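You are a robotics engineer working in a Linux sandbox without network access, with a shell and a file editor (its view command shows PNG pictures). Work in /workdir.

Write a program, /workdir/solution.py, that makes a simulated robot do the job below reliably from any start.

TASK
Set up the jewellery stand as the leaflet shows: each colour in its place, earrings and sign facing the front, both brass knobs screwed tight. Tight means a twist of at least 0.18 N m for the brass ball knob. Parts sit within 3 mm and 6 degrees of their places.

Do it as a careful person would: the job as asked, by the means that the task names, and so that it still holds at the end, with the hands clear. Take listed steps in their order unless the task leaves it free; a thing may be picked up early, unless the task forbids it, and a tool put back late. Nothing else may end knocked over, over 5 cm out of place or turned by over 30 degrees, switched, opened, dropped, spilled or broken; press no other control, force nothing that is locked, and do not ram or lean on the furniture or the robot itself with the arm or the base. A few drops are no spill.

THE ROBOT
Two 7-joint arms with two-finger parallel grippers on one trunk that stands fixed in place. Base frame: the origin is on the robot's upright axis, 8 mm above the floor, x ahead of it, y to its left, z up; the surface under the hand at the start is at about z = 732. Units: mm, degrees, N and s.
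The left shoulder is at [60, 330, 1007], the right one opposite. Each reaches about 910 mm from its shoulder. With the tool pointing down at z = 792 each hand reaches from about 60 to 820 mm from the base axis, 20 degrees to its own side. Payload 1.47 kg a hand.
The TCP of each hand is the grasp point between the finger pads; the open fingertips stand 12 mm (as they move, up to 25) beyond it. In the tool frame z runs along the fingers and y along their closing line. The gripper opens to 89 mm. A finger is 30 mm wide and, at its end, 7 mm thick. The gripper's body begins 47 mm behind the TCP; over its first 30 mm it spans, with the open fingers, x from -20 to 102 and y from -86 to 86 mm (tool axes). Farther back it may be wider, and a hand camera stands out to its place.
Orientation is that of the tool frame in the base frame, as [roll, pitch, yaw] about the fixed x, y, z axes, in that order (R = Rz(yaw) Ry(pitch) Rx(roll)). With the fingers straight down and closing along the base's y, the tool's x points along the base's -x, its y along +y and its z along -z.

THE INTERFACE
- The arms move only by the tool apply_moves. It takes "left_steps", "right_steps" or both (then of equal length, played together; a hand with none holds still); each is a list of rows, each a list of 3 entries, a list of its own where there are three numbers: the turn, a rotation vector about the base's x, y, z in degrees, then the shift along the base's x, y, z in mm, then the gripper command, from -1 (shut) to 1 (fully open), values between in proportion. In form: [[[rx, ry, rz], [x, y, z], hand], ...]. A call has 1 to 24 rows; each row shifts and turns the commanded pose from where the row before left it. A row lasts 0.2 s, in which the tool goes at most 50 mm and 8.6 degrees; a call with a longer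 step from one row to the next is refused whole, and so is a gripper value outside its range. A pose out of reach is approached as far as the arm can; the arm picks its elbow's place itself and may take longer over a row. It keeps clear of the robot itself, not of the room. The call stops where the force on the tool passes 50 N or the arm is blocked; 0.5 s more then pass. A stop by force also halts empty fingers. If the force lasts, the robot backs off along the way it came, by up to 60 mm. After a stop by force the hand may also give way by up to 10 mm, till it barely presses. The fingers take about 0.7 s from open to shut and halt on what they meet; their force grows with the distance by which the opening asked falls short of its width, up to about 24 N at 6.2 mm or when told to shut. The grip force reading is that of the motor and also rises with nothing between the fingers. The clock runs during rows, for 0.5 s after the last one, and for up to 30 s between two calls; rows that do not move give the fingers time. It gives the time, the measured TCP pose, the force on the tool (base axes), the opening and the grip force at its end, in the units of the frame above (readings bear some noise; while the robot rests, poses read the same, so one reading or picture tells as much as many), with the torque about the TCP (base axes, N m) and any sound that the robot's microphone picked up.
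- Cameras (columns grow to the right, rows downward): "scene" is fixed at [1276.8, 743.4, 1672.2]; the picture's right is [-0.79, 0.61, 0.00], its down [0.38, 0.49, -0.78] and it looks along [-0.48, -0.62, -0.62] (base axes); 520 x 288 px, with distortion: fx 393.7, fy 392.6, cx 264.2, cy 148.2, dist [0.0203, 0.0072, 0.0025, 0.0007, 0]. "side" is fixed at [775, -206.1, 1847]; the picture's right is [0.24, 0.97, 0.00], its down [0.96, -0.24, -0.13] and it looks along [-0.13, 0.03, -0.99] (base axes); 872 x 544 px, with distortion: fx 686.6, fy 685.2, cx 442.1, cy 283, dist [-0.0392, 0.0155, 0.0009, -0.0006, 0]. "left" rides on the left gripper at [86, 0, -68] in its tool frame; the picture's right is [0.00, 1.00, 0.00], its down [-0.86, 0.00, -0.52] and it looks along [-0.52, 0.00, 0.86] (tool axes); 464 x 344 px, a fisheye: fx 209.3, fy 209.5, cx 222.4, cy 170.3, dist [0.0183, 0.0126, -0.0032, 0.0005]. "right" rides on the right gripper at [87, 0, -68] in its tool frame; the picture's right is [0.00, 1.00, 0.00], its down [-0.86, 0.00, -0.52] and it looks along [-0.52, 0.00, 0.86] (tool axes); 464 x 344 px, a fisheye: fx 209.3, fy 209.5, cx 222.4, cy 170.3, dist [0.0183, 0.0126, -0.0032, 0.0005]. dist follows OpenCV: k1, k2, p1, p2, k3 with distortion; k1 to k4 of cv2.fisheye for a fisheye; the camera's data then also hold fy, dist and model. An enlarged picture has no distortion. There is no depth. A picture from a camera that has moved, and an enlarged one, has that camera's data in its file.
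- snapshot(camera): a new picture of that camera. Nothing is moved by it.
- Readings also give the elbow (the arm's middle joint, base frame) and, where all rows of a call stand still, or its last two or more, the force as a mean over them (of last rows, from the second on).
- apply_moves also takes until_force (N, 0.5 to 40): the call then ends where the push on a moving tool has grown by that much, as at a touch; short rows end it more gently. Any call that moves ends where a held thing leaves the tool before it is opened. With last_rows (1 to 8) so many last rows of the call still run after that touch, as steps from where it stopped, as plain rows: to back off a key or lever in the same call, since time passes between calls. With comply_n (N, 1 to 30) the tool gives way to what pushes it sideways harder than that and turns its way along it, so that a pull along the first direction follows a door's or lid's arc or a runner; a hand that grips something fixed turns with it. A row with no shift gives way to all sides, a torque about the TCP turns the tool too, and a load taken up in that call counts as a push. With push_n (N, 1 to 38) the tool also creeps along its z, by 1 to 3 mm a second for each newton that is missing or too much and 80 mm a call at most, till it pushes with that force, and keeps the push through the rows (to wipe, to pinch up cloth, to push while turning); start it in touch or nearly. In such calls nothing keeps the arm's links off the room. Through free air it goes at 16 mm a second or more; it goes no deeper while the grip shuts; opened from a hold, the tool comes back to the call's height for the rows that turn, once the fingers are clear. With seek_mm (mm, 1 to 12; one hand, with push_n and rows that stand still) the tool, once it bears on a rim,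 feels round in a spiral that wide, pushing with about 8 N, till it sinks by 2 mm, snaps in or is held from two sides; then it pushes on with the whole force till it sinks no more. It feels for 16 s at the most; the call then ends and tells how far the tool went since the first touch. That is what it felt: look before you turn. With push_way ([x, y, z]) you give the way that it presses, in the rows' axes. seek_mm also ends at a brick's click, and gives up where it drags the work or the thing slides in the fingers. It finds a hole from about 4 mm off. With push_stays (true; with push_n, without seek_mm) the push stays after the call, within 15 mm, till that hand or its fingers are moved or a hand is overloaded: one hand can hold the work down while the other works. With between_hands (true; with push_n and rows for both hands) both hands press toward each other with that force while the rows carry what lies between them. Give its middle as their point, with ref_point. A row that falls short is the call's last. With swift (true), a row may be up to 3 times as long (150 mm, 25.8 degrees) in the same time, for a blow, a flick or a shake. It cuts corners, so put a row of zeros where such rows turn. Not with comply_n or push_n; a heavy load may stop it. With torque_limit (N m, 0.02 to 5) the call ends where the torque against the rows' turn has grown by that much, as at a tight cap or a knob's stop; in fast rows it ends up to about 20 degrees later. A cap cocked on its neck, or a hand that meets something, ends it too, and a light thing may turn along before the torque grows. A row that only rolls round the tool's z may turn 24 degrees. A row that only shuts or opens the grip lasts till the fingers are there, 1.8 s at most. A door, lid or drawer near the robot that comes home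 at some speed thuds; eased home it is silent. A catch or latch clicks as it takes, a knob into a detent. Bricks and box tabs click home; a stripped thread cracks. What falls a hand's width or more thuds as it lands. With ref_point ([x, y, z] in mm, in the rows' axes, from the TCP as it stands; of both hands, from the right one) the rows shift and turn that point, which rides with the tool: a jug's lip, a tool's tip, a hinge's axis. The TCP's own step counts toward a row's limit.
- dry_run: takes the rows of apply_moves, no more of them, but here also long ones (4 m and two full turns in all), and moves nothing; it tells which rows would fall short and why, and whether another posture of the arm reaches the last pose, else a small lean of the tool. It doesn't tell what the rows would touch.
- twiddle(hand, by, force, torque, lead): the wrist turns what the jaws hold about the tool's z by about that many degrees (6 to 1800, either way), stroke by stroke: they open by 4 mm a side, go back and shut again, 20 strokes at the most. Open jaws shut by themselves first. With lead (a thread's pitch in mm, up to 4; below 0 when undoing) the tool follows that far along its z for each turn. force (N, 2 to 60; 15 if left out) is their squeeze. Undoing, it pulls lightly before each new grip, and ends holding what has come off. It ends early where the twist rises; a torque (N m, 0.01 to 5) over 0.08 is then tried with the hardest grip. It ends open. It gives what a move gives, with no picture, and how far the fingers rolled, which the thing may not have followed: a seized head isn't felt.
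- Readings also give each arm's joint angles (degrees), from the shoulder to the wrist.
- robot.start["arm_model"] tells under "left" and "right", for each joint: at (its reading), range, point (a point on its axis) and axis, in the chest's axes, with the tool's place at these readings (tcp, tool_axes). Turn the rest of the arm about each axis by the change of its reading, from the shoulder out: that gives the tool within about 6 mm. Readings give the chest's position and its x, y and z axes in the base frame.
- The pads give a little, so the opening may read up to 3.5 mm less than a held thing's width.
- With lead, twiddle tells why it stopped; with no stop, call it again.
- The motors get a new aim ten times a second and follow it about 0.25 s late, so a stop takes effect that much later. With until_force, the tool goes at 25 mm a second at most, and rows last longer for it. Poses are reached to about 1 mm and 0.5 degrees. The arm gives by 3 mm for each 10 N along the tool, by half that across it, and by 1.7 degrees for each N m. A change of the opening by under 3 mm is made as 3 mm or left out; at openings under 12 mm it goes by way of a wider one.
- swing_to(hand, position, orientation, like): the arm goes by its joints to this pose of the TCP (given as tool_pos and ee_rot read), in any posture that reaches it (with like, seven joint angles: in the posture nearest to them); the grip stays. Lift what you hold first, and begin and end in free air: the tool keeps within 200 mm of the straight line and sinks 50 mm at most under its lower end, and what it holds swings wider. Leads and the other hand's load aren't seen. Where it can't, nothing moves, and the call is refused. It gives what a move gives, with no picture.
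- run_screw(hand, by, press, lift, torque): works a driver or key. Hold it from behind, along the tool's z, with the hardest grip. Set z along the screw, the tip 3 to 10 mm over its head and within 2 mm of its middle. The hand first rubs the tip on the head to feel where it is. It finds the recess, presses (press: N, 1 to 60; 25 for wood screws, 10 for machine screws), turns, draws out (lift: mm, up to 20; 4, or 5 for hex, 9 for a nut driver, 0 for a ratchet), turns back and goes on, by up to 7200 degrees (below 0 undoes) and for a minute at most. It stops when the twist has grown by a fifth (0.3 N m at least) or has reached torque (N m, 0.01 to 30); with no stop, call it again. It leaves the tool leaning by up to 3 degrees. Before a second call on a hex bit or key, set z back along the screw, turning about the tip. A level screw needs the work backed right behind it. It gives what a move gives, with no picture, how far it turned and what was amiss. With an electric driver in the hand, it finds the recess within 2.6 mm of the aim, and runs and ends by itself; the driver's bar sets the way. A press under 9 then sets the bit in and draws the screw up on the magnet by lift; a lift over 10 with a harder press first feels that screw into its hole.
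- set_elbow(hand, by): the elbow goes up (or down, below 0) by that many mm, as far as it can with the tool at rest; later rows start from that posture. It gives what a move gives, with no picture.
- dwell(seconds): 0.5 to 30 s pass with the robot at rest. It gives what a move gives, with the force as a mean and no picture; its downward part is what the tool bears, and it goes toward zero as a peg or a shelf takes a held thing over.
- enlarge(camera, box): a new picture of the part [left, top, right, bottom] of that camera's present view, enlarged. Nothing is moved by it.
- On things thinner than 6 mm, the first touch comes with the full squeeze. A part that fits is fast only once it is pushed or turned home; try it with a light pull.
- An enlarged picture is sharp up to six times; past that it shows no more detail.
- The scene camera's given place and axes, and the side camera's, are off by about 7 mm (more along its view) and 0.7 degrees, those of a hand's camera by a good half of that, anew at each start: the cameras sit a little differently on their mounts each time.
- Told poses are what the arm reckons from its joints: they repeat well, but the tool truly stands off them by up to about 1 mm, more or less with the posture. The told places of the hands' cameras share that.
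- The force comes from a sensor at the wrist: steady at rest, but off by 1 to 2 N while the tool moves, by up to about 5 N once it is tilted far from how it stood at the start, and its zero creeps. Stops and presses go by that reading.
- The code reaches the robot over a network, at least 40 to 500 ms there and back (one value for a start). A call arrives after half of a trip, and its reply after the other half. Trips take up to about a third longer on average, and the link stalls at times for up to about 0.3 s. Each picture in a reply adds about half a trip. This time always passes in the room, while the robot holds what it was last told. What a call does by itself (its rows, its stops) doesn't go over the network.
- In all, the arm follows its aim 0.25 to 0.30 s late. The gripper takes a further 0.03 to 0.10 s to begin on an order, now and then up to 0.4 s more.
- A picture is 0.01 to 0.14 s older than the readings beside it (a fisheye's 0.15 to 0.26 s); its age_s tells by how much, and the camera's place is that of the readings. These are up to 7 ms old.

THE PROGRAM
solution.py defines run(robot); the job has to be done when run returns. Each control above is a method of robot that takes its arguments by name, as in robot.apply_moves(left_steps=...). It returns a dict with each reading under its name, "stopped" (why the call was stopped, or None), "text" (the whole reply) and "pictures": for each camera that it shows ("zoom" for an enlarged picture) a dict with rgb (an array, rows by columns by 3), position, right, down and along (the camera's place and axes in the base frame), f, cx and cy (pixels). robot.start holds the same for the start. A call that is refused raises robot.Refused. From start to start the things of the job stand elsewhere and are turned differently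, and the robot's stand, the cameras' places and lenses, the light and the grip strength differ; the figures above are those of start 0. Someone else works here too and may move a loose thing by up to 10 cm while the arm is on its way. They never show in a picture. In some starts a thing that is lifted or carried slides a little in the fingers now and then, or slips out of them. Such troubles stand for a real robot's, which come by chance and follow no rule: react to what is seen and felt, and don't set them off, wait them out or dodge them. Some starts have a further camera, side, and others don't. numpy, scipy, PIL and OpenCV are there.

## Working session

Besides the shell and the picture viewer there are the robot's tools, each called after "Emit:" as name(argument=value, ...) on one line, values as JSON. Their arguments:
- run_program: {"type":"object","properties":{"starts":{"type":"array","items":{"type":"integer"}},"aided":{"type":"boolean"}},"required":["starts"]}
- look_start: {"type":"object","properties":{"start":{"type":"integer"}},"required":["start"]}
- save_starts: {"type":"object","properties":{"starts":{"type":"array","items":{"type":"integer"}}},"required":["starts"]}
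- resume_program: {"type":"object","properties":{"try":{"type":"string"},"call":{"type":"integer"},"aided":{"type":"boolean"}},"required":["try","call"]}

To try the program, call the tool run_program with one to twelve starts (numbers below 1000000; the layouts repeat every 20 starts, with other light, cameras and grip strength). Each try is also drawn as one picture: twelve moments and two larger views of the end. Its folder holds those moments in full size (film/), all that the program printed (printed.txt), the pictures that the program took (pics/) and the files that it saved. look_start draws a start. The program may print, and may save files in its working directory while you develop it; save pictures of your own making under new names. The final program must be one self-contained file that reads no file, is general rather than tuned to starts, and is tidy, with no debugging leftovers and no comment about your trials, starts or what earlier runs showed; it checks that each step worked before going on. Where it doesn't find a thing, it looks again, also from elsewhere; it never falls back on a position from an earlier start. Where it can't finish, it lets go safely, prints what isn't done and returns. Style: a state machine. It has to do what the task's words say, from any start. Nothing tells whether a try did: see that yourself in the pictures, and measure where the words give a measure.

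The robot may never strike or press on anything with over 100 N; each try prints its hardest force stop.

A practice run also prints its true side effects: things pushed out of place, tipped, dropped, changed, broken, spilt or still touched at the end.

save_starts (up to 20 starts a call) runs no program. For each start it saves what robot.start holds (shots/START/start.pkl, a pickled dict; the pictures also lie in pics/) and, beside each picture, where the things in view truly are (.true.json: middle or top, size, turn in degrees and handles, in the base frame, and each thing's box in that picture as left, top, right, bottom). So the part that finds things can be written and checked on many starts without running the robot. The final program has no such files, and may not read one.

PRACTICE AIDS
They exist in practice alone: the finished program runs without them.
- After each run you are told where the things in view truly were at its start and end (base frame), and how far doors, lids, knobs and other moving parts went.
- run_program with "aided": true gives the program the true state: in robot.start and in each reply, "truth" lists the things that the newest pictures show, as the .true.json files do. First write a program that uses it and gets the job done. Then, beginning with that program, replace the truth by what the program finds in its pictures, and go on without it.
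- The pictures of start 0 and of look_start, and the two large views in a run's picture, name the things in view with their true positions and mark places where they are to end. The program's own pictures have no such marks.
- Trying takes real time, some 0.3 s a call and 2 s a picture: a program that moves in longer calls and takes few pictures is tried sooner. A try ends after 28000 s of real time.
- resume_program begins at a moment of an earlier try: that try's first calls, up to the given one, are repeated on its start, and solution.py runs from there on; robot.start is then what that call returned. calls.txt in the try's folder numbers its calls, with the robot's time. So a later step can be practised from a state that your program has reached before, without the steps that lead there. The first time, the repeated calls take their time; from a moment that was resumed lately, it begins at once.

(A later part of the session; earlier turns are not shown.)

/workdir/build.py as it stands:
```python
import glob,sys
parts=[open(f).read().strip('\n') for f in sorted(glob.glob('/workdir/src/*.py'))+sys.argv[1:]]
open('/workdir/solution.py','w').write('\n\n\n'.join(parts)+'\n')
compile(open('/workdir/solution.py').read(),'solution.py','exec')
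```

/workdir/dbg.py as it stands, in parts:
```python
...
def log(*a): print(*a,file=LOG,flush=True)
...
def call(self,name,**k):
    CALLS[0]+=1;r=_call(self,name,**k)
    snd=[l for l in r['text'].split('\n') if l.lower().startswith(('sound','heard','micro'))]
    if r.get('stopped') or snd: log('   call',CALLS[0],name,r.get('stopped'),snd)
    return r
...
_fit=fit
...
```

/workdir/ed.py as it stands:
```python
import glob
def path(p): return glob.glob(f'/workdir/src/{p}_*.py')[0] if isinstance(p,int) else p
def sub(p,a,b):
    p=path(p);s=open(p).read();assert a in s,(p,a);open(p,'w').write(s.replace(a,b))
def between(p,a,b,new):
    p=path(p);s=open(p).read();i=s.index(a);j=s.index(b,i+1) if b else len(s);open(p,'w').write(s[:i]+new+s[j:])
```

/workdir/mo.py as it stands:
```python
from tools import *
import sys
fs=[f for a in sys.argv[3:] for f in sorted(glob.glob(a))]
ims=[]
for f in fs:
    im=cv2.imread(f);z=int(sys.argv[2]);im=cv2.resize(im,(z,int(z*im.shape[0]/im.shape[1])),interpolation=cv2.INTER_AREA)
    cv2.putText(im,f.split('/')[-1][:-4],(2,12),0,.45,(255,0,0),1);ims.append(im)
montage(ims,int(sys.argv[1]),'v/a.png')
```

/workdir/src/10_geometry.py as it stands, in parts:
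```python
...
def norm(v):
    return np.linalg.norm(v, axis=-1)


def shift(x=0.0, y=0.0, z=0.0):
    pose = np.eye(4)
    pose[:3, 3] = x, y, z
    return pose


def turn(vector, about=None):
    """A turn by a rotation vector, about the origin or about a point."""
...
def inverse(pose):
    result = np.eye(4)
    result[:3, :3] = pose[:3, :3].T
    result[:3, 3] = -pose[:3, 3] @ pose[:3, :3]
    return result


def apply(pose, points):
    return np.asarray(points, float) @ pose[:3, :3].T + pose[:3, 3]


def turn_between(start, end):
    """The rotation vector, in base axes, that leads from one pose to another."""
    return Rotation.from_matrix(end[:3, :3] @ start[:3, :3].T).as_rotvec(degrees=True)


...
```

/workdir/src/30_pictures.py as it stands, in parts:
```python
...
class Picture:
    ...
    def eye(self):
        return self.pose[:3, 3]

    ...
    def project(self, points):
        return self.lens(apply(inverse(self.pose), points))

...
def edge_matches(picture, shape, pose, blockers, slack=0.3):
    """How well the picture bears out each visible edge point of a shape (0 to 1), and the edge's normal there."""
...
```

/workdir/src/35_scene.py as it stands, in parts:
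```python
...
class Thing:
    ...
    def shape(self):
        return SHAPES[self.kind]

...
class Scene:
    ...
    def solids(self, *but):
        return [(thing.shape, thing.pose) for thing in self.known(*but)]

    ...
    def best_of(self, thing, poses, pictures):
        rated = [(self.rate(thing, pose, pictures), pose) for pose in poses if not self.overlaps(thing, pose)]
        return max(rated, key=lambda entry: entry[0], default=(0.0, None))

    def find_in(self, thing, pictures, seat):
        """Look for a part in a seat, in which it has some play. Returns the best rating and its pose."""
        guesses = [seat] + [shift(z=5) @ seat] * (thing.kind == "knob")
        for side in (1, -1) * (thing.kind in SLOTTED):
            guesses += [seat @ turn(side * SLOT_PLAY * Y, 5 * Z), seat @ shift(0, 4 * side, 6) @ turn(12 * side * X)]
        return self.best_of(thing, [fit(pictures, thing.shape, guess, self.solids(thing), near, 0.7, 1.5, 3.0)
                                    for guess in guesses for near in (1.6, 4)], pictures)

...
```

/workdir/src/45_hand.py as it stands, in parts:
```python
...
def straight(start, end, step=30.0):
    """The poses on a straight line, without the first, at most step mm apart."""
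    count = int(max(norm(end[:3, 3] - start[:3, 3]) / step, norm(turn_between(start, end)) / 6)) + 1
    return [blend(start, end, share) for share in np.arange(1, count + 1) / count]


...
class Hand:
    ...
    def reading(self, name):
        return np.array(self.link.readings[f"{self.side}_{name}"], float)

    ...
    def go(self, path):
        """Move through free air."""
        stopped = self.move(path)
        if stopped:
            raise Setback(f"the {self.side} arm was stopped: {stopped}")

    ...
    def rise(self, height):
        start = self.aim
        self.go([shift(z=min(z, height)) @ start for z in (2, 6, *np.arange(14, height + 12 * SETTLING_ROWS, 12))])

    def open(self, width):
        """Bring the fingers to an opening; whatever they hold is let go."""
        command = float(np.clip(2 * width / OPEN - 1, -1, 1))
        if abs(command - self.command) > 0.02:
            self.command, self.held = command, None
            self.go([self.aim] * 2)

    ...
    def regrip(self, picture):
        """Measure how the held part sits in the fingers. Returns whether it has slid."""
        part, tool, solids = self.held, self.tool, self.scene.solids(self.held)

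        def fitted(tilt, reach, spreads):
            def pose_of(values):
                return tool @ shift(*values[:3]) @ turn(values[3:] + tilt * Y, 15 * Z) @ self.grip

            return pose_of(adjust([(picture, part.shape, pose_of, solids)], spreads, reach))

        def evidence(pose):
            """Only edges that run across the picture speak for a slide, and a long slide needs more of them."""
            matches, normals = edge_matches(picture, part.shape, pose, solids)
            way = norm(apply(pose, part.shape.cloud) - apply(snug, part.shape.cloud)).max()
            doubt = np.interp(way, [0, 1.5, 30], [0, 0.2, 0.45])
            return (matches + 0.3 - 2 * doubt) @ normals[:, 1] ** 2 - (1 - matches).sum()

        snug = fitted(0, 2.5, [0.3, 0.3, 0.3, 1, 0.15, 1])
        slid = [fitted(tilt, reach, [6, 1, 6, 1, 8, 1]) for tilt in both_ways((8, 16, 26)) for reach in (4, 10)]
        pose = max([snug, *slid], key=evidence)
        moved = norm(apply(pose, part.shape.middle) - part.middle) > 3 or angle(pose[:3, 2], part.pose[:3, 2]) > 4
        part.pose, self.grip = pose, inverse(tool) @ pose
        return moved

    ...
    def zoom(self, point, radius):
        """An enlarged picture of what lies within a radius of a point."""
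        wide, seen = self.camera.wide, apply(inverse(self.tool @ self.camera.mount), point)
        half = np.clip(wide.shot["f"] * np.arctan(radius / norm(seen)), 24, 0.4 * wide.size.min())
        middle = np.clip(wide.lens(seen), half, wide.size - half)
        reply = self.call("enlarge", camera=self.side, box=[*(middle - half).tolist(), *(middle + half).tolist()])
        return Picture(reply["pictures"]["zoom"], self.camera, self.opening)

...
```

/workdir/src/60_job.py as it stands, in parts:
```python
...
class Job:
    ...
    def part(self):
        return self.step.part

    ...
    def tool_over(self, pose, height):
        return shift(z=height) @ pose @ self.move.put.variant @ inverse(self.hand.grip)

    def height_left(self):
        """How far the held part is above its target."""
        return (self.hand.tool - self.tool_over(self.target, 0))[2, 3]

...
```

```bash
cd /workdir && for s in 42 47 51 56; do echo == $s; grep -E "verify_" runs/028_start$s/log.txt | sed -e 's/verify_//; s/\[ */[/g' -e 's/  */ /g' | awk '{printf "%s:%s ",substr($2,1,1) substr($2,5),$8}'; echo; done; grep -E "sign" runs/028_start51/log.txt | head -12 | cut -c1-150;  grep -vE "anchor|truth" runs/028_start56/log.txt | head -50 | cut -c1-150
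```

```text
== 42
c0:[0. c0:6.1 c0:6. c0:-6.3 c0:6.1 c0:-6.3 c0:-0.1 c1:5.8 c1:0. c2:[-13. c2:-6.2 c2:0. s0:4.1 s0:-0.5 s0:-5.8 s0:-0.2 
== 47
c0:0.6 c0:-1.4 c1:-6.1 c1:[0.1 c2:6.2 c2:-3.7 s0:0.1 s0:1.7 s0:0.3 
== 51
c2:6. c2:5.9 c2:-1. c1:6.1 c1:6. c1:[-0.1 c0:0.6 c0:[-0.1 c0:[-0.5 c0:6.1 c0:6.1 c0:[-0.2 
== 56
c0:0.1 c0:-0.7 c1:6.1 c1:[-11.1 c1:0.3 c1:-0.4 
371 locate_sign0 black sign [769.5 271.2 774.3] tilt 1 [-0.5  0.4  0. ] 1s
371 plan_sign0 left cost 15.0  goal lean 19/19 tilt 0 19 19 0s
377 grasp_sign0 2.7 24.9 [ 0.4  0.5 -0.1] 0s
378 carry_sign0 SETBACK the black sign has slipped out of the fingers
378 recover_sign0 0s
391 locate_sign0 black sign [726.8 242.9 762.2] tilt 91 [-40.4  60.    0.1] 58s
391 plan_sign0 SETBACK no grip takes the black sign to its place for now
391 recover_sign0 0s
395 locate_sign0 black sign [726.6 243.2 761.9] tilt 91 [-0.   0.5 -0.4] 16s
395 plan_sign0 SETBACK no grip takes the black sign to its place for now
395 recover_sign0 0s
399 locate_sign0 black sign [726.6 243.4 759.4] tilt 91 [-0.1  0.2 -2.4] 15s
40 survey_post0 731.1640609726636 [676.   50.1 743.2] [ 1.8 -1.4 -0.4 -0.1  0.3 -0. ] [ 0.4 -0.9 -3.9 -0.5 -0.3 -0.1] 74s
44 locate_card0 pink card [602.1 471.3 768.3] tilt 3 [ 2.1 -0.8  0. ] 1s
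44 plan_card0 left cost 1.7  goal lean 9/7 tilt 0 18 18 0s
51 grasp_card0 2.3 21.8 [ 0.2  0.3 -0.2] 0s
   regrip True [-16.7   0.1  -7.4  -0.  -29.4   0.1] sup 1.00
54 align_card0 0s
   regrip False [-0.5  0.  -0.4 -0.1 -0.1  0.2] sup 0.97
   press [ 1.1  1.9 -7.8] [-0.4  1.6  5.9]
   press [-0.2  1.1 -0.7] [0.2 2.3 5.9]
61 seat_card0 RELEASE [ 0.   3.8  5.5 -1.7  0.5 -0.1] [0.2 2.3 5.9] 0s
   steady 4.0 [ 0.2  0.1 -0.4  0.3 -0.   0. ]
   fit find_in pink card 0.66 [-0.   3.2 -0.2 -0.4  0.1 -0.3]
70 verify_card0 False [-0.1  3.4 -0.2] [-0.4  0.1 -0.3] 0s
70 plan_card0 right cost 0.8  goal lean 7/7 tilt 0 18 18 0s
78 grasp_card0 2.3 21.4 [-0.3  0.3 -0.3] 0s
   regrip True [-16.7  -0.3  -7.7   0.1 -28.3  -0.1] sup 0.96
81 align_card0 0s
   regrip False [ 0.4 -0.1  0.3  0.   0.1  0.2] sup 0.89
   press [  0.5  -1.  -13.4] [-0.8 -0.7  6.4]
86 seat_card0 RELEASE [ 0.7 -1.1  1.1  0.7 -0.   0. ] [-0.8 -0.7  6.4] 0s
   steady 4.0 [-0.2 -0.5 -0.1 -0.1  0.1 -0. ]
   fit find_in pink card 0.60 [  1.2  -0.7   5.9 -11.6  -0.2  -0.2]
95 verify_card0 False [0.8 5.8 5.3] [-11.6  -0.7  -0.2] 0s
100 locate_card0 pink card [667.5 -15.5 764.9] tilt 119 [ -1.2 -18.9  29.8] 29s
100 plan_card0 SETBACK no grip takes the pink card to its place for now
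100 recover_card0 0s
106 locate_card1 blue card [594.9 295.2 768.1] tilt 1 [ 0.7 -0.1  0. ] 1s
106 plan_card1 0s
118 locate_cardX pink card [663.4  -5.5 771.4] tilt 35 [ -4.7  56.6 -35.3] 87s
118 plan_cardX right cost 2.5  [ 463.8 -301.8  731.2] lean 28/7 tilt 0 18 18 0s
123 approach_cardX SETBACK the pink card is no longer where it was
123 recover_cardX 0s
136 locate_cardX pink card [665.5  -4.5 778.4] tilt 45 [  3.1 -40.4  10.9] 82s
136 plan_cardX left cost 7.3  [597.3 471.2 736.2] lean 32/13 tilt 0 18 18 1s
141 approach_cardX SETBACK the pink card is no longer where it was
141 recover_cardX 0s
146 locate_cardX pink card [664.2  -5.1 773.6] tilt 35 [-2.4 40.8 -8.6] 28s
146 plan_cardX right cost 2.8  [ 463.8 -301.8  731.2] lean 16/19 tilt 0 18 18 1s
151 approach_cardX SETBACK the pink card is no longer where it was
151 recover_cardX 0s
176 locate_cardX pink card [662.9  -7.1 769.2] tilt 33 [-1.8 -2.8 -5. ] 165s
176 plan_cardX right cost 3.0  [ 469.6 -141.9  731.2] lean 14/19 tilt 0 18 18 1s
180 approach_cardX SETBACK the pink card is no longer where it was
180 recover_cardX 0s
185 locate_cardX pink card [665.5 -16.2 767.3] tilt 155 [  6.3 -39.6  54.1] 24s
185 plan_cardX 0s
190 locate_card1 blue card [594.9 295.2 768.1] tilt 1 [ 0. -0.  0.] 1s
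190 plan_card1 left cost 0.9  goal lean 1/0 tilt 0 18 18 0s
196 grasp_card1 2.3 21.2 [ 0.2  0.3 -0.5] 0s
   regrip False [-0.2  0.1  0.3  0.  -0.4  0.4] sup 0.90
```

```bash
cd /workdir && export OMP_NUM_THREADS=1 OPENBLAS_NUM_THREADS=1 && python3 - <<'E'
from ed import *
between(45,"        def evidence(pose):","        snug = fitted(",'''        def evidence(pose):
            """Only edges that run across the picture speak for a slide, and a long slide needs more of them."""
            matches, normals = edge_matches(picture, part.shape, pose, solids)
            way = norm(apply(pose, part.shape.cloud) - apply(snug, part.shape.cloud)).max()
            belief = np.interp(way, [0, 1.5, 30], [1, 0.75, 0.35])
            return belief * matches.sum() / max(len(matches), 1) * (matches @ normals[:, 1] ** 2)

''')
sub(35,"seat @ shift(0, 4 * side, 6) @ turn(12 * side * X)","seat @ shift(0, 2 * side, 5.7) @ turn(12 * side * X)")
E
python3 m19.py post,bridge,knob,cone,ring,pad,sign,card 025_start50 025_start45 026_start42 026_start47 026_start56 028_start56 028_start42 028_start47 028_start51| grep True;python3 m19.py bridge 025_start26
cat > x.py <<'E'
ONLY=('card',)
STOP=lambda job,name:name=='release'
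def AFTER(job):
    h,p,sc,T=job.hand,job.part,job.scene,job.target
    base=job.tool_over(T,job.height_left()+.8);fw=T[:3,0];grip=h.grip
    def look():
        pic=h.zoom(apply(T,35*Z),45);PICS.clear()
        s,q=sc.best_of(p,[_fit([pic],p.shape,T@turn(a*Y,5*Z),sc.solids(p),1.6,.3,1.5,1) for a in(-6,-3,0,3,6)],[pic]);o=inverse(T)@q
        return '%5.1f/%4.1f'%(turn_between(np.eye(4),o)[1],o[0,3])
    def to(t):
        h.go(straight(h.aim,t)+[t])
    for rep in range(3):
      for v in('plain','hover','front','back','front1'):
        h.go([shift(z=5)@h.aim]*3);h.aim=h.tool
        off={'front':1.3,'back':-1.3,'front1':.6}.get(v,0)
        t=shift(*off*fw)@base
        to(shift(z=3)@t);to(shift(z=1.2 if v=='hover' else -.3)@t)
        F=h.reading('force');e=(h.tool-base)[:3,3]
        h.open(24);r=[look()]
        for w in(2,12): h.link.call('dwell',seconds=w);r.append(look())
        log('V %-7s hand %4.1f z %4.1f F %4.1f %4.1f'%(v,e@fw,e[2],F@fw,F[2]),*r)
        to(base);h.open(0)
    h.open(24);h.rise(40)
E
python3 build.py dbg.py x.py
```

```text
pad 42 330 True [ 7.   0.1 -9.8  0.   2.6  0.1] old [ 0.6 -0.1  1.  -0.2  7.5 -0.1] sup 0.61 lean -43
pad 42 390 True [ 1.2 -0.2 -3.2 -0.   0.4  0.3] old [ 0.7 -0.2  1.1 -0.3  7.6  0.1] sup 0.58 lean -43
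sign 47 337 True [ 3.5 -0.3 -3.7  0.3  1.6 -0.6] old [-0.2 -0.1 -0.1  0.  -0.3  0.1] sup 0.91 lean 19
sign 56 449 True [15.5  0.7 -1.4  0.2 21.5 -0.9] old [13.2  1.1  1.6 -0.2  1.5 -0.4] sup 0.76 lean 7
card 42 181 True [-4.3 -0.1 -2.7 -0.4 -6.2  0.4] old [ 2.5 -0.4 -1.5 -0.7 -0.3  0.4] sup 0.84 lean -31
card 47 52 True [-4.1 -0.1  0.3 -0.2 -1.6 -0.3] old [-3.3 -0.2  1.6 -0.1 -0.1 -0.3] sup 0.82 lean -25
card 47 91 True [ 6.   0.1 -1.   0.  -0.3  0.2] old [7.3 0.4 0.  0.  1.6 0.2] sup 0.85 lean 0
card 56 52 True [ 4.9 -0.2 -0.8 -0.2  0.   0.3] old [ 3.2 -0.7 -0.7 -0.2  1.1  0.3] sup 0.86 lean -13
card 56 136 True [ 0.6 -0.2 -3.   0.1 -2.5  0.3] old [-0.9  0.1 -0.   0.  -1.6  0.5] sup 0.86 lean 0
card 56 53 True [ 2.1  0.5 -4.3 -0.3 -2.6 -1. ] old [-16.7   0.1  -7.4  -0.  -29.4   0.1] sup 0.88 lean 7
card 56 80 True [ 6.1 -0.2  3.1  0.   9.1  0.2] old [-16.7  -0.3  -7.7   0.1 -28.3  -0.1] sup 0.79 lean 7
card 56 302 True [-1.3 -0.1 -6.9 -0.5 -6.5  0. ] old [-16.    0.2  -6.3  -0.5 -23.6  -0. ] sup 0.61 lean -0
bridge 26 279 True [-2.   0.8 12.4  0.2 -9.9  0.9] old [-2.4  1.  12.4  0.2 -9.7  0.9] sup 0.70 lean 7
bridge 26 315 False [-0.3 -0.2 -0.9 -0.1 -1.1 -0.1] old [-1.2 -0.3 -0.1 -0.  -0.   0.3] sup 0.55 lean 7
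2
```

Emit:
run_program(starts=[42,47])

```text
start 42: the program ran to its end; ended at 510 s after 222 calls; force stops 0; side effects: none; picture: runs/029_start42/film.png
truly, at the start (base frame, mm): cream display plinth middle [734.0, -105.0, 756.0], turned 88.0 degrees; square brass post middle [639.0, -594.0, 802.0], turned 76.0 degrees; square brass post middle [653.0, -535.0, 802.0], turned 76.0 degrees; walnut bridge middle [791.0, -512.0, 774.0], turned 76.0 degrees; grey ring cone middle [591.0, -394.0, 754.0], turned -139.0 degrees; wide gold ring middle [719.0, 178.0, 764.0], turned 88.0 degrees; pink earring card middle [662.0, 317.0, 781.0], turned 88.0 degrees; green brooch pad middle [795.0, 223.0, 771.0], turned 88.0 degrees; grey ring cone middle [583.0, -494.0, 770.0], turned 179.0 degrees; wide red ring middle [707.0, 219.0, 764.0], turned 91.0 degrees; blue earring card middle [654.0, 141.0, 781.0], turned 88.0 degrees; purple brooch pad middle [798.0, 308.0, 771.0], turned 88.0 degrees; grey ring cone middle [651.0, -296.0, 770.0], turned 12.0 degrees; wide teal ring middle [698.0, 115.0, 764.0], turned 131.0 degrees; yellow earring card middle [658.0, 229.0, 781.0], turned 88.0 degrees; orange brooch pad middle [791.0, 138.0, 771.0], turned 88.0 degrees
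truly, at the end (base frame, mm): cream display plinth middle [734.0, -105.0, 756.0], turned 88.0 degrees; square brass post middle [639.0, -594.0, 802.0], turned 76.0 degrees; square brass post middle [653.0, -535.0, 802.0], turned 76.0 degrees; walnut bridge middle [791.0, -512.0, 774.0], turned 76.0 degrees; grey ring cone middle [591.0, -394.0, 754.0], turned -139.0 degrees; wide gold ring middle [719.0, 178.0, 764.0], turned 88.0 degrees; pink earring card middle [734.0, -29.0, 787.0], turned 88.0 degrees; green brooch pad middle [795.0, 223.0, 771.0], turned 88.0 degrees; grey ring cone middle [583.0, -494.0, 770.0], turned 179.0 degrees; wide red ring middle [707.0, 219.0, 764.0], turned 91.0 degrees; blue earring card middle [654.0, 141.0, 781.0], turned 88.0 degrees; purple brooch pad middle [798.0, 308.0, 771.0], turned 88.0 degrees; grey ring cone middle [651.0, -296.0, 770.0], turned 12.0 degrees; wide teal ring middle [698.0, 115.0, 764.0], turned 131.0 degrees; yellow earring card middle [658.0, 229.0, 781.0], turned 88.0 degrees; orange brooch pad middle [791.0, 138.0, 771.0], turned 88.0 degrees
real 471 s, cpu 65 s

start 47: the program ran to its end; ended at 486 s after 223 calls; force stops 0; side effects: none; picture: runs/029_start47/film.png
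truly, at the start (base frame, mm): cream display plinth middle [687.0, -4.0, 752.0], turned 87.0 degrees; square brass post middle [641.0, -459.0, 799.0], turned 91.0 degrees; square brass post middle [640.0, -399.0, 799.0], turned 91.0 degrees; walnut bridge middle [768.0, -342.0, 770.0], turned 91.0 degrees; grey ring cone middle [639.0, -339.0, 774.0], turned 91.0 degrees; wide gold ring middle [681.0, 284.0, 760.0], turned 91.0 degrees; pink earring card middle [616.0, 419.0, 777.0], turned 91.0 degrees; green brooch pad middle [755.0, 333.0, 768.0], turned 91.0 degrees; grey ring cone middle [589.0, -395.0, 767.0], turned 95.0 degrees; wide red ring middle [680.0, 336.0, 760.0], turned 91.0 degrees; blue earring card middle [619.0, 243.0, 777.0], turned 91.0 degrees; purple brooch pad middle [753.0, 418.0, 768.0], turned 91.0 degrees; grey ring cone middle [685.0, -549.0, 750.0], turned -125.0 degrees; wide teal ring middle [667.0, 231.0, 760.0], turned -17.0 degrees; yellow earring card middle [618.0, 331.0, 777.0], turned 91.0 degrees; orange brooch pad middle [756.0, 248.0, 768.0], turned 91.0 degrees
truly, at the end (base frame, mm): cream display plinth middle [687.0, -4.0, 752.0], turned 87.0 degrees; square brass post middle [641.0, -459.0, 799.0], turned 91.0 degrees; square brass post middle [640.0, -399.0, 799.0], turned 91.0 degrees; walnut bridge middle [768.0, -342.0, 770.0], turned 91.0 degrees; grey ring cone middle [639.0, -339.0, 774.0], turned 91.0 degrees; wide gold ring middle [681.0, 284.0, 760.0], turned 91.0 degrees; pink earring card middle [682.0, -79.0, 783.0], turned 87.0 degrees; green brooch pad middle [755.0, 333.0, 768.0], turned 91.0 degrees; grey ring cone middle [589.0, -395.0, 767.0], turned 95.0 degrees; wide red ring middle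 [680.0, 336.0, 760.0], turned 91.0 degrees; blue earring card middle [619.0, 243.0, 777.0], turned 91.0 degrees; purple brooch pad middle [753.0, 418.0, 768.0], turned 91.0 degrees; grey ring cone middle [685.0, -549.0, 750.0], turned -125.0 degrees; wide teal ring middle [667.0, 231.0, 760.0], turned -17.0 degrees; yellow earring card middle [618.0, 331.0, 777.0], turned 91.0 degrees; orange brooch pad middle [756.0, 248.0, 768.0], turned 91.0 degrees
real 455 s, cpu 62 s
```

```bash
cd /workdir && grep -h "^V" runs/029_*/log.txt | sort -s -k2,2
```

```text
V back    hand -1.3 z  0.0 F  0.1  2.3   6.1/-0.4   6.0/-0.4   6.1/-0.4
V back    hand -1.4 z -0.1 F  0.1  0.3   6.1/-0.6   6.1/-0.6   5.9/-0.5
V back    hand -1.0 z  0.1 F  0.4  1.0   6.2/-0.8   6.1/-0.7   6.2/-0.8
V back    hand -1.5 z -0.5 F  1.2 -0.1   6.5/-1.1   6.4/-1.0   6.4/-0.9
V back    hand -1.2 z  0.4 F  0.3  1.0   6.3/-0.7   6.4/-1.0   6.4/-0.9
V back    hand -0.7 z  0.3 F -0.1  0.6   6.3/-0.9   6.3/-0.8   6.3/-0.8
V front   hand  1.1 z -1.0 F -1.2  1.5   4.8/-1.7   4.7/-1.6   4.7/-1.6
V front   hand  1.4 z  0.2 F -0.7  0.5   6.1/-0.6   6.0/-0.5   5.9/-0.3
V front   hand  0.9 z  0.4 F -0.6  0.8   4.7/-1.6   4.7/-1.6  -2.9/ 2.7
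V front   hand  0.7 z  0.3 F -1.1  1.5  -6.2/ 0.9  -6.2/ 0.9  -6.2/ 0.9
V front   hand  0.8 z -0.3 F -0.8  0.3  -0.2/ 0.9   5.3/-2.0  -0.3/ 1.0
V front   hand  1.2 z  0.6 F -1.0 -0.1  -3.3/ 2.9   3.8/-1.0   5.0/-1.8
V front1  hand  0.8 z  0.4 F -0.8  0.8  -5.3/-0.2  -5.3/-0.2  -5.5/ 0.1
V front1  hand  0.6 z -0.3 F -0.4  0.8   0.3/-0.1   0.4/-0.2   0.3/-0.1
V front1  hand  0.5 z -0.1 F -0.3  1.3   0.2/ 0.2   0.2/ 0.1   0.3/ 0.2
V front1  hand  0.7 z -0.4 F -0.6 -0.1  -8.7/ 3.0  -8.7/ 2.9  -8.7/ 2.9
V front1  hand  0.6 z  0.0 F -1.2  0.1  -6.3/ 1.0  -6.3/ 1.0  -6.2/ 1.0
V front1  hand  0.5 z  0.0 F  0.1  1.1  -0.8/ 1.4  -0.7/ 1.3  -0.8/ 1.4
V hover   hand -0.2 z  0.3 F  0.3 -0.4   4.8/-1.6   5.0/-2.0   4.6/-1.5
V hover   hand  0.1 z  1.3 F  0.1  0.4  -5.4/ 0.1  -5.2/-0.2  -5.2/-0.2
V hover   hand -0.2 z  1.4 F  0.4  1.2   5.9/-0.4   6.0/-0.5   5.9/-0.4
V hover   hand  0.2 z  1.4 F -0.4  0.2  -6.3/ 1.0  -6.3/ 1.1  -6.3/ 1.1
V hover   hand -0.2 z  1.3 F -0.7 -0.1   6.4/-1.1   6.1/-0.7   6.3/-1.0
V hover   hand -0.1 z  1.1 F -0.7 -0.3   4.6/-1.1   4.6/-1.1   1.7/ 1.1
V plain   hand -0.3 z -0.6 F  0.3  0.4   6.0/-0.6   6.0/-0.6   6.0/-0.6
V plain   hand  0.2 z  0.5 F -0.1  2.3  -5.5/ 0.1  -5.4/-0.1  -5.3/-0.2
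V plain   hand -0.0 z -0.2 F  0.2  0.4  -5.6/ 0.1  -5.5/-0.0  -5.5/ 0.1
V plain   hand -0.3 z -0.7 F -0.5  0.0   6.3/-0.8   6.3/-0.8   6.3/-0.8
V plain   hand  0.1 z -0.3 F -0.6  0.6   0.1/-0.1   0.0/-0.0   0.0/-0.1
V plain   hand  0.1 z -0.1 F -0.6  0.5   1.9/ 1.0   1.9/ 0.9   1.9/ 0.9
```

```bash
cd /workdir && export OMP_NUM_THREADS=1 OPENBLAS_NUM_THREADS=1 && grep seat_ runs/029_start47/log.txt && cat > x.py <<'E'
ONLY=('card',)
STOP=lambda job,name:name=='release'
RESUME=('029_start47',56)
def AFTER(job):
    h,p,sc,T=job.hand,job.part,job.scene,job.target
    base=job.tool_over(T,job.height_left()+1.5);fw=T[:3,0];grip=h.grip;k=[0]
    def look(tag):
        pic=h.zoom(apply(T,35*Z),40);PICS.clear();k[0]+=1
        u=int(pic.project(apply(T,35*Z))[0]);cv2.imwrite('c%03d_%s.png'%(k[0],tag),pic.shot['rgb'][:,max(0,u-70):u+70,::-1])
        t=[t for t in h.link.readings['truth'] if p.colour in t['name']][0]
        return '%s %d/%.0f w%.1f'%(tag,t['tilt'],apply(inverse(T),t['centre'])[0]-3.5,h.opening)
    def to(t):
        h.go(straight(h.aim,t)+[t])
    h.go([shift(z=2)@h.aim]*2);h.open(9)
    for off in (0,0,-.8,-.8,.8,.8,-1.6,-1.6):
        t=shift(*off*fw)@base
        to(shift(z=3)@t);to(t);e=(h.tool-base)[:3,3]
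        h.open(3.4);h.go([h.aim]*4);r=[look('cage')]
        h.open(24);r.append(look('open'));h.link.call('dwell',seconds=3);r.append(look('late'))
        log('V hand %4.1f z %4.1f'%(e@fw,e[2]),*r)
    h.open(24);h.rise(40)
E
python3 build.py dbg.py x.py
```

```text
56 seat_card0 RELEASE [ 0.6 -0.3 -0.9  0.1 -0.  -0.1] [-0.6  0.5  5.8] 0s
```

Emit:
resume_program(try="029_start47", call=56, aided=true)

```text
start 47: the program ran to its end; ended at 227 s after 75 calls; force stops 0; side effects: none; picture: runs/030_start47/film.png
truly, at the start (base frame, mm): cream display plinth middle [687.0, -4.0, 752.0], turned 87.0 degrees; square brass post middle [641.0, -459.0, 799.0], turned 91.0 degrees; square brass post middle [640.0, -399.0, 799.0], turned 91.0 degrees; walnut bridge middle [768.0, -342.0, 770.0], turned 91.0 degrees; grey ring cone middle [639.0, -339.0, 774.0], turned 91.0 degrees; wide gold ring middle [681.0, 284.0, 760.0], turned 91.0 degrees; pink earring card middle [616.0, 419.0, 777.0], turned 91.0 degrees; green brooch pad middle [755.0, 333.0, 768.0], turned 91.0 degrees; grey ring cone middle [589.0, -395.0, 767.0], turned 95.0 degrees; wide red ring middle [680.0, 336.0, 760.0], turned 91.0 degrees; blue earring card middle [619.0, 243.0, 777.0], turned 91.0 degrees; purple brooch pad middle [753.0, 418.0, 768.0], turned 91.0 degrees; grey ring cone middle [685.0, -549.0, 750.0], turned -125.0 degrees; wide teal ring middle [667.0, 231.0, 760.0], turned -17.0 degrees; yellow earring card middle [618.0, 331.0, 777.0], turned 91.0 degrees; orange brooch pad middle [756.0, 248.0, 768.0], turned 91.0 degrees
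truly, at the end (base frame, mm): cream display plinth middle [687.0, -4.0, 752.0], turned 87.0 degrees; square brass post middle [641.0, -459.0, 799.0], turned 91.0 degrees; square brass post middle [640.0, -399.0, 799.0], turned 91.0 degrees; walnut bridge middle [768.0, -342.0, 770.0], turned 91.0 degrees; grey ring cone middle [639.0, -339.0, 774.0], turned 91.0 degrees; wide gold ring middle [681.0, 284.0, 760.0], turned 91.0 degrees; pink earring card middle [685.0, -79.0, 783.0], turned 87.0 degrees; green brooch pad middle [755.0, 333.0, 768.0], turned 91.0 degrees; grey ring cone middle [589.0, -395.0, 767.0], turned 95.0 degrees; wide red ring middle [680.0, 336.0, 760.0], turned 91.0 degrees; blue earring card middle [619.0, 243.0, 777.0], turned 91.0 degrees; purple brooch pad middle [753.0, 418.0, 768.0], turned 91.0 degrees; grey ring cone middle [685.0, -549.0, 750.0], turned -125.0 degrees; wide teal ring middle [667.0, 231.0, 760.0], turned -17.0 degrees; yellow earring card middle [618.0, 331.0, 777.0], turned 91.0 degrees; orange brooch pad middle [756.0, 248.0, 768.0], turned 91.0 degrees
real 86 s, cpu 1 s
```

```bash
cd /workdir && R=$(ls -d runs/030*); grep -h "^V" $R/log.txt; python3 mo.py 12 140 "$R/c0*.png"
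```

```text
V hand -0.1 z  0.0 cage 1/1 w4.0 open 6/3 w24.1 late 6/3 w24.1
V hand  0.8 z  0.1 cage 1/1 w4.0 open 6/3 w24.1 late 6/3 w24.1
V hand -1.3 z -0.1 cage 0/-0 w2.3 open 6/3 w24.1 late 6/3 w24.1
V hand -0.9 z -0.3 cage 0/-0 w4.0 open 6/3 w24.1 late 6/3 w24.1
V hand  1.0 z -0.5 cage 2/1 w4.0 open 6/3 w24.1 late 6/3 w24.1
V hand  0.8 z -0.1 cage 2/1 w4.0 open 6/3 w24.1 late 6/3 w24.1
V hand -1.1 z  0.3 cage 1/-0 w4.0 open 6/3 w24.1 late 6/3 w24.1
V hand -1.3 z -0.1 cage 0/-0 w4.0 open 6/3 w24.1 late 6/3 w24.1
```

View /workdir/v/a.png

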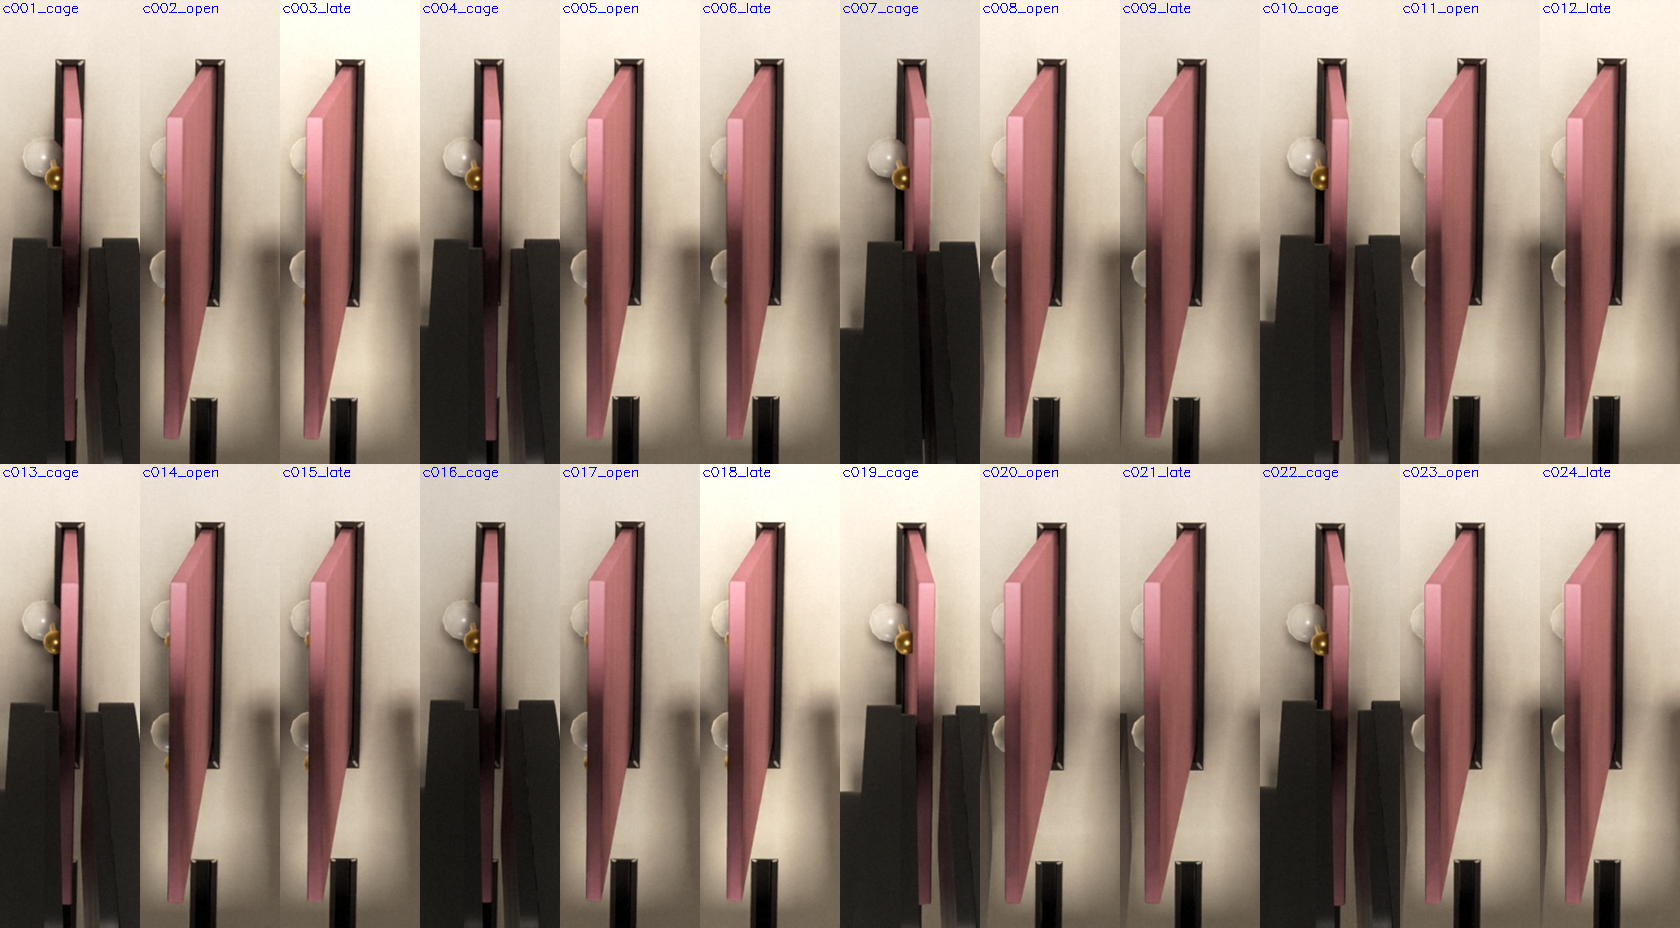

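```bash
cd /workdir && export OMP_NUM_THREADS=1 OPENBLAS_NUM_THREADS=1 && grep -h locate_card runs/025*/log.txt | cut -c1-70 && python3 - <<'E'
from ed import *
between('x.py',"    for off in","    h.open(24);h.rise(40)",'''    for back,off in ((5.2,.2),)*4+((4.2,.2),)*3+((5.2,-.8),)*2+((5.2,1.2),)*2+((6.2,.2),)*2:
        to(shift(*5*fw)@base);h.open(3.4);to(base)
        h.go(straight(h.aim,shift(*-back*fw)@base,1.5)+[shift(*-back*fw)@base]);r=[look('back')];F=h.reading('force')@fw
        t=shift(*off*fw)@base
        h.go(straight(h.aim,t,.7)+[t]*2);e=(h.tool-base)[:3,3]
        r.append(look('cage'))
        h.open(24);r.append(look('open'));h.link.call('dwell',seconds=20);r.append(look('late'))
        log('V %.1f F %.1f hand %4.1f'%(back,F,e@fw),*r)
''')
E
python3 build.py dbg.py x.py
```

```text
393 locate_card0 pink card [619.4 417.6 772.9] tilt 1 [ 1.1 -0.7  0.7]
412 locate_card0 pink card [633.5 -88.8 786.5] tilt 4 [-2.4 -3.4  7.7]
424 locate_card0 pink card [633.9 -89.2 781.6] tilt 5 [ 1.8 -1.7 -4.8]
428 locate_card0 pink card [641.  -89.6 779. ] tilt 3 [-0.7 -0.5 -3.1]
433 locate_card1 blue card [605.5 242.8 773.6] tilt 2 [-0.2  0.3  1.5]
452 locate_card1 blue card [650.  -15.7 779.5] tilt 1 [-0.1 -4.   0.3]
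456 locate_card2 yellow card [612.3 330.  773.5] tilt 1 [0.  0.1 1.7] 
358 locate_card0 pink card [551.  375.7 779.8] tilt 2 [-0.2 -0.3  0.9]
379 locate_card0 pink card [ 678.  -109.9  785.5] tilt 4 [ 0.3 -0.5  1
384 locate_card1 blue card [563.6 200.1 779.3] tilt 0 [ 1.5 -0.1 -0. ]
405 locate_card1 blue card [673.2 -36.6 788.9] tilt 4 [-3.5 -0.5  1.4]
409 locate_card2 yellow card [556.2 287.8 779.1] tilt 2 [ 1.  -0.7 -0.
428 locate_card2 yellow card [662.4  38.4 786.8] tilt 4 [ 0.  -0.3 -0.
```

Emit:
resume_program(try="029_start47", call=56, aided=true)

```text
start 47: the program ran to its end; ended at 535 s after 146 calls; force stops 0; side effects: none; picture: runs/031_start47/film.png
truly, at the start (base frame, mm): cream display plinth middle [687.0, -4.0, 752.0], turned 87.0 degrees; square brass post middle [641.0, -459.0, 799.0], turned 91.0 degrees; square brass post middle [640.0, -399.0, 799.0], turned 91.0 degrees; walnut bridge middle [768.0, -342.0, 770.0], turned 91.0 degrees; grey ring cone middle [639.0, -339.0, 774.0], turned 91.0 degrees; wide gold ring middle [681.0, 284.0, 760.0], turned 91.0 degrees; pink earring card middle [616.0, 419.0, 777.0], turned 91.0 degrees; green brooch pad middle [755.0, 333.0, 768.0], turned 91.0 degrees; grey ring cone middle [589.0, -395.0, 767.0], turned 95.0 degrees; wide red ring middle [680.0, 336.0, 760.0], turned 91.0 degrees; blue earring card middle [619.0, 243.0, 777.0], turned 91.0 degrees; purple brooch pad middle [753.0, 418.0, 768.0], turned 91.0 degrees; grey ring cone middle [685.0, -549.0, 750.0], turned -125.0 degrees; wide teal ring middle [667.0, 231.0, 760.0], turned -17.0 degrees; yellow earring card middle [618.0, 331.0, 777.0], turned 91.0 degrees; orange brooch pad middle [756.0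, 248.0, 768.0], turned 91.0 degrees
truly, at the end (base frame, mm): cream display plinth middle [687.0, -4.0, 752.0], turned 87.0 degrees; square brass post middle [641.0, -459.0, 799.0], turned 91.0 degrees; square brass post middle [640.0, -399.0, 799.0], turned 91.0 degrees; walnut bridge middle [768.0, -342.0, 770.0], turned 91.0 degrees; grey ring cone middle [639.0, -339.0, 774.0], turned 91.0 degrees; wide gold ring middle [681.0, 284.0, 760.0], turned 91.0 degrees; pink earring card middle [683.0, -80.0, 783.0], turned 87.0 degrees; green brooch pad middle [755.0, 333.0, 768.0], turned 91.0 degrees; grey ring cone middle [589.0, -395.0, 767.0], turned 95.0 degrees; wide red ring middle [680.0, 336.0, 760.0], turned 91.0 degrees; blue earring card middle [619.0, 243.0, 777.0], turned 91.0 degrees; purple brooch pad middle [753.0, 418.0, 768.0], turned 91.0 degrees; grey ring cone middle [685.0, -549.0, 750.0], turned -125.0 degrees; wide teal ring middle [667.0, 231.0, 760.0], turned -17.0 degrees; yellow earring card middle [618.0, 331.0, 777.0], turned 91.0 degrees; orange brooch pad middle [756.0, 248.0, 768.0], turned 91.0 degrees
real 346 s, cpu 3 s
```

```bash
cd /workdir && R=$(ls -d runs/031*); grep -h "^V" $R/log.txt; python3 mo.py 13 140 "$R/c0*open.png" "$R/c0*late.png"
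```

```text
V 5.2 F -0.6 hand -0.5 back 6/-2 w4.0 cage 0/1 w4.0 open 6/-2 w24.1 late 6/-2 w24.1
V 5.2 F -0.8 hand  0.2 back 6/-2 w4.0 cage 0/1 w4.0 open 6/-2 w24.1 late 6/-2 w24.1
V 5.2 F 2.4 hand -0.5 back 4/-1 w2.9 cage 0/-0 w2.3 open 6/3 w24.1 late 6/3 w24.1
V 5.2 F -0.6 hand  0.0 back 5/-2 w4.0 cage 0/1 w4.0 open 0/1 w24.1 late 0/1 w24.1
V 4.2 F -1.0 hand  0.7 back 4/-1 w4.0 cage 1/1 w4.0 open 2/2 w24.1 late 2/2 w24.1
V 4.2 F -0.7 hand -0.1 back 5/-2 w4.0 cage 0/1 w4.0 open 6/-2 w24.1 late 6/-2 w24.1
V 4.2 F -0.4 hand -0.4 back 5/-2 w4.0 cage 0/1 w4.0 open 1/-0 w24.1 late 1/-0 w24.1
V 5.2 F -0.7 hand -1.0 back 6/-2 w4.0 cage 2/-0 w4.0 open 6/-2 w24.1 late 6/-2 w24.1
V 5.2 F -0.6 hand -1.4 back 5/-2 w4.0 cage 2/-0 w4.0 open 6/-2 w24.1 late 6/-2 w24.1
V 5.2 F -0.9 hand  0.6 back 6/-2 w4.0 cage 1/2 w4.0 open 1/2 w24.1 late 1/2 w24.1
V 5.2 F 3.1 hand -0.4 back 4/-1 w2.9 cage 0/1 w2.3 open 6/3 w24.1 late 6/3 w24.1
V 6.2 F 1.7 hand -1.2 back 6/-2 w4.4 cage 2/-0 w4.0 open 6/-2 w24.1 late 6/-2 w24.1
V 6.2 F 0.1 hand -0.1 back 6/-2 w4.0 cage 0/1 w4.0 open 0/1 w24.1 late 0/1 w24.1
```

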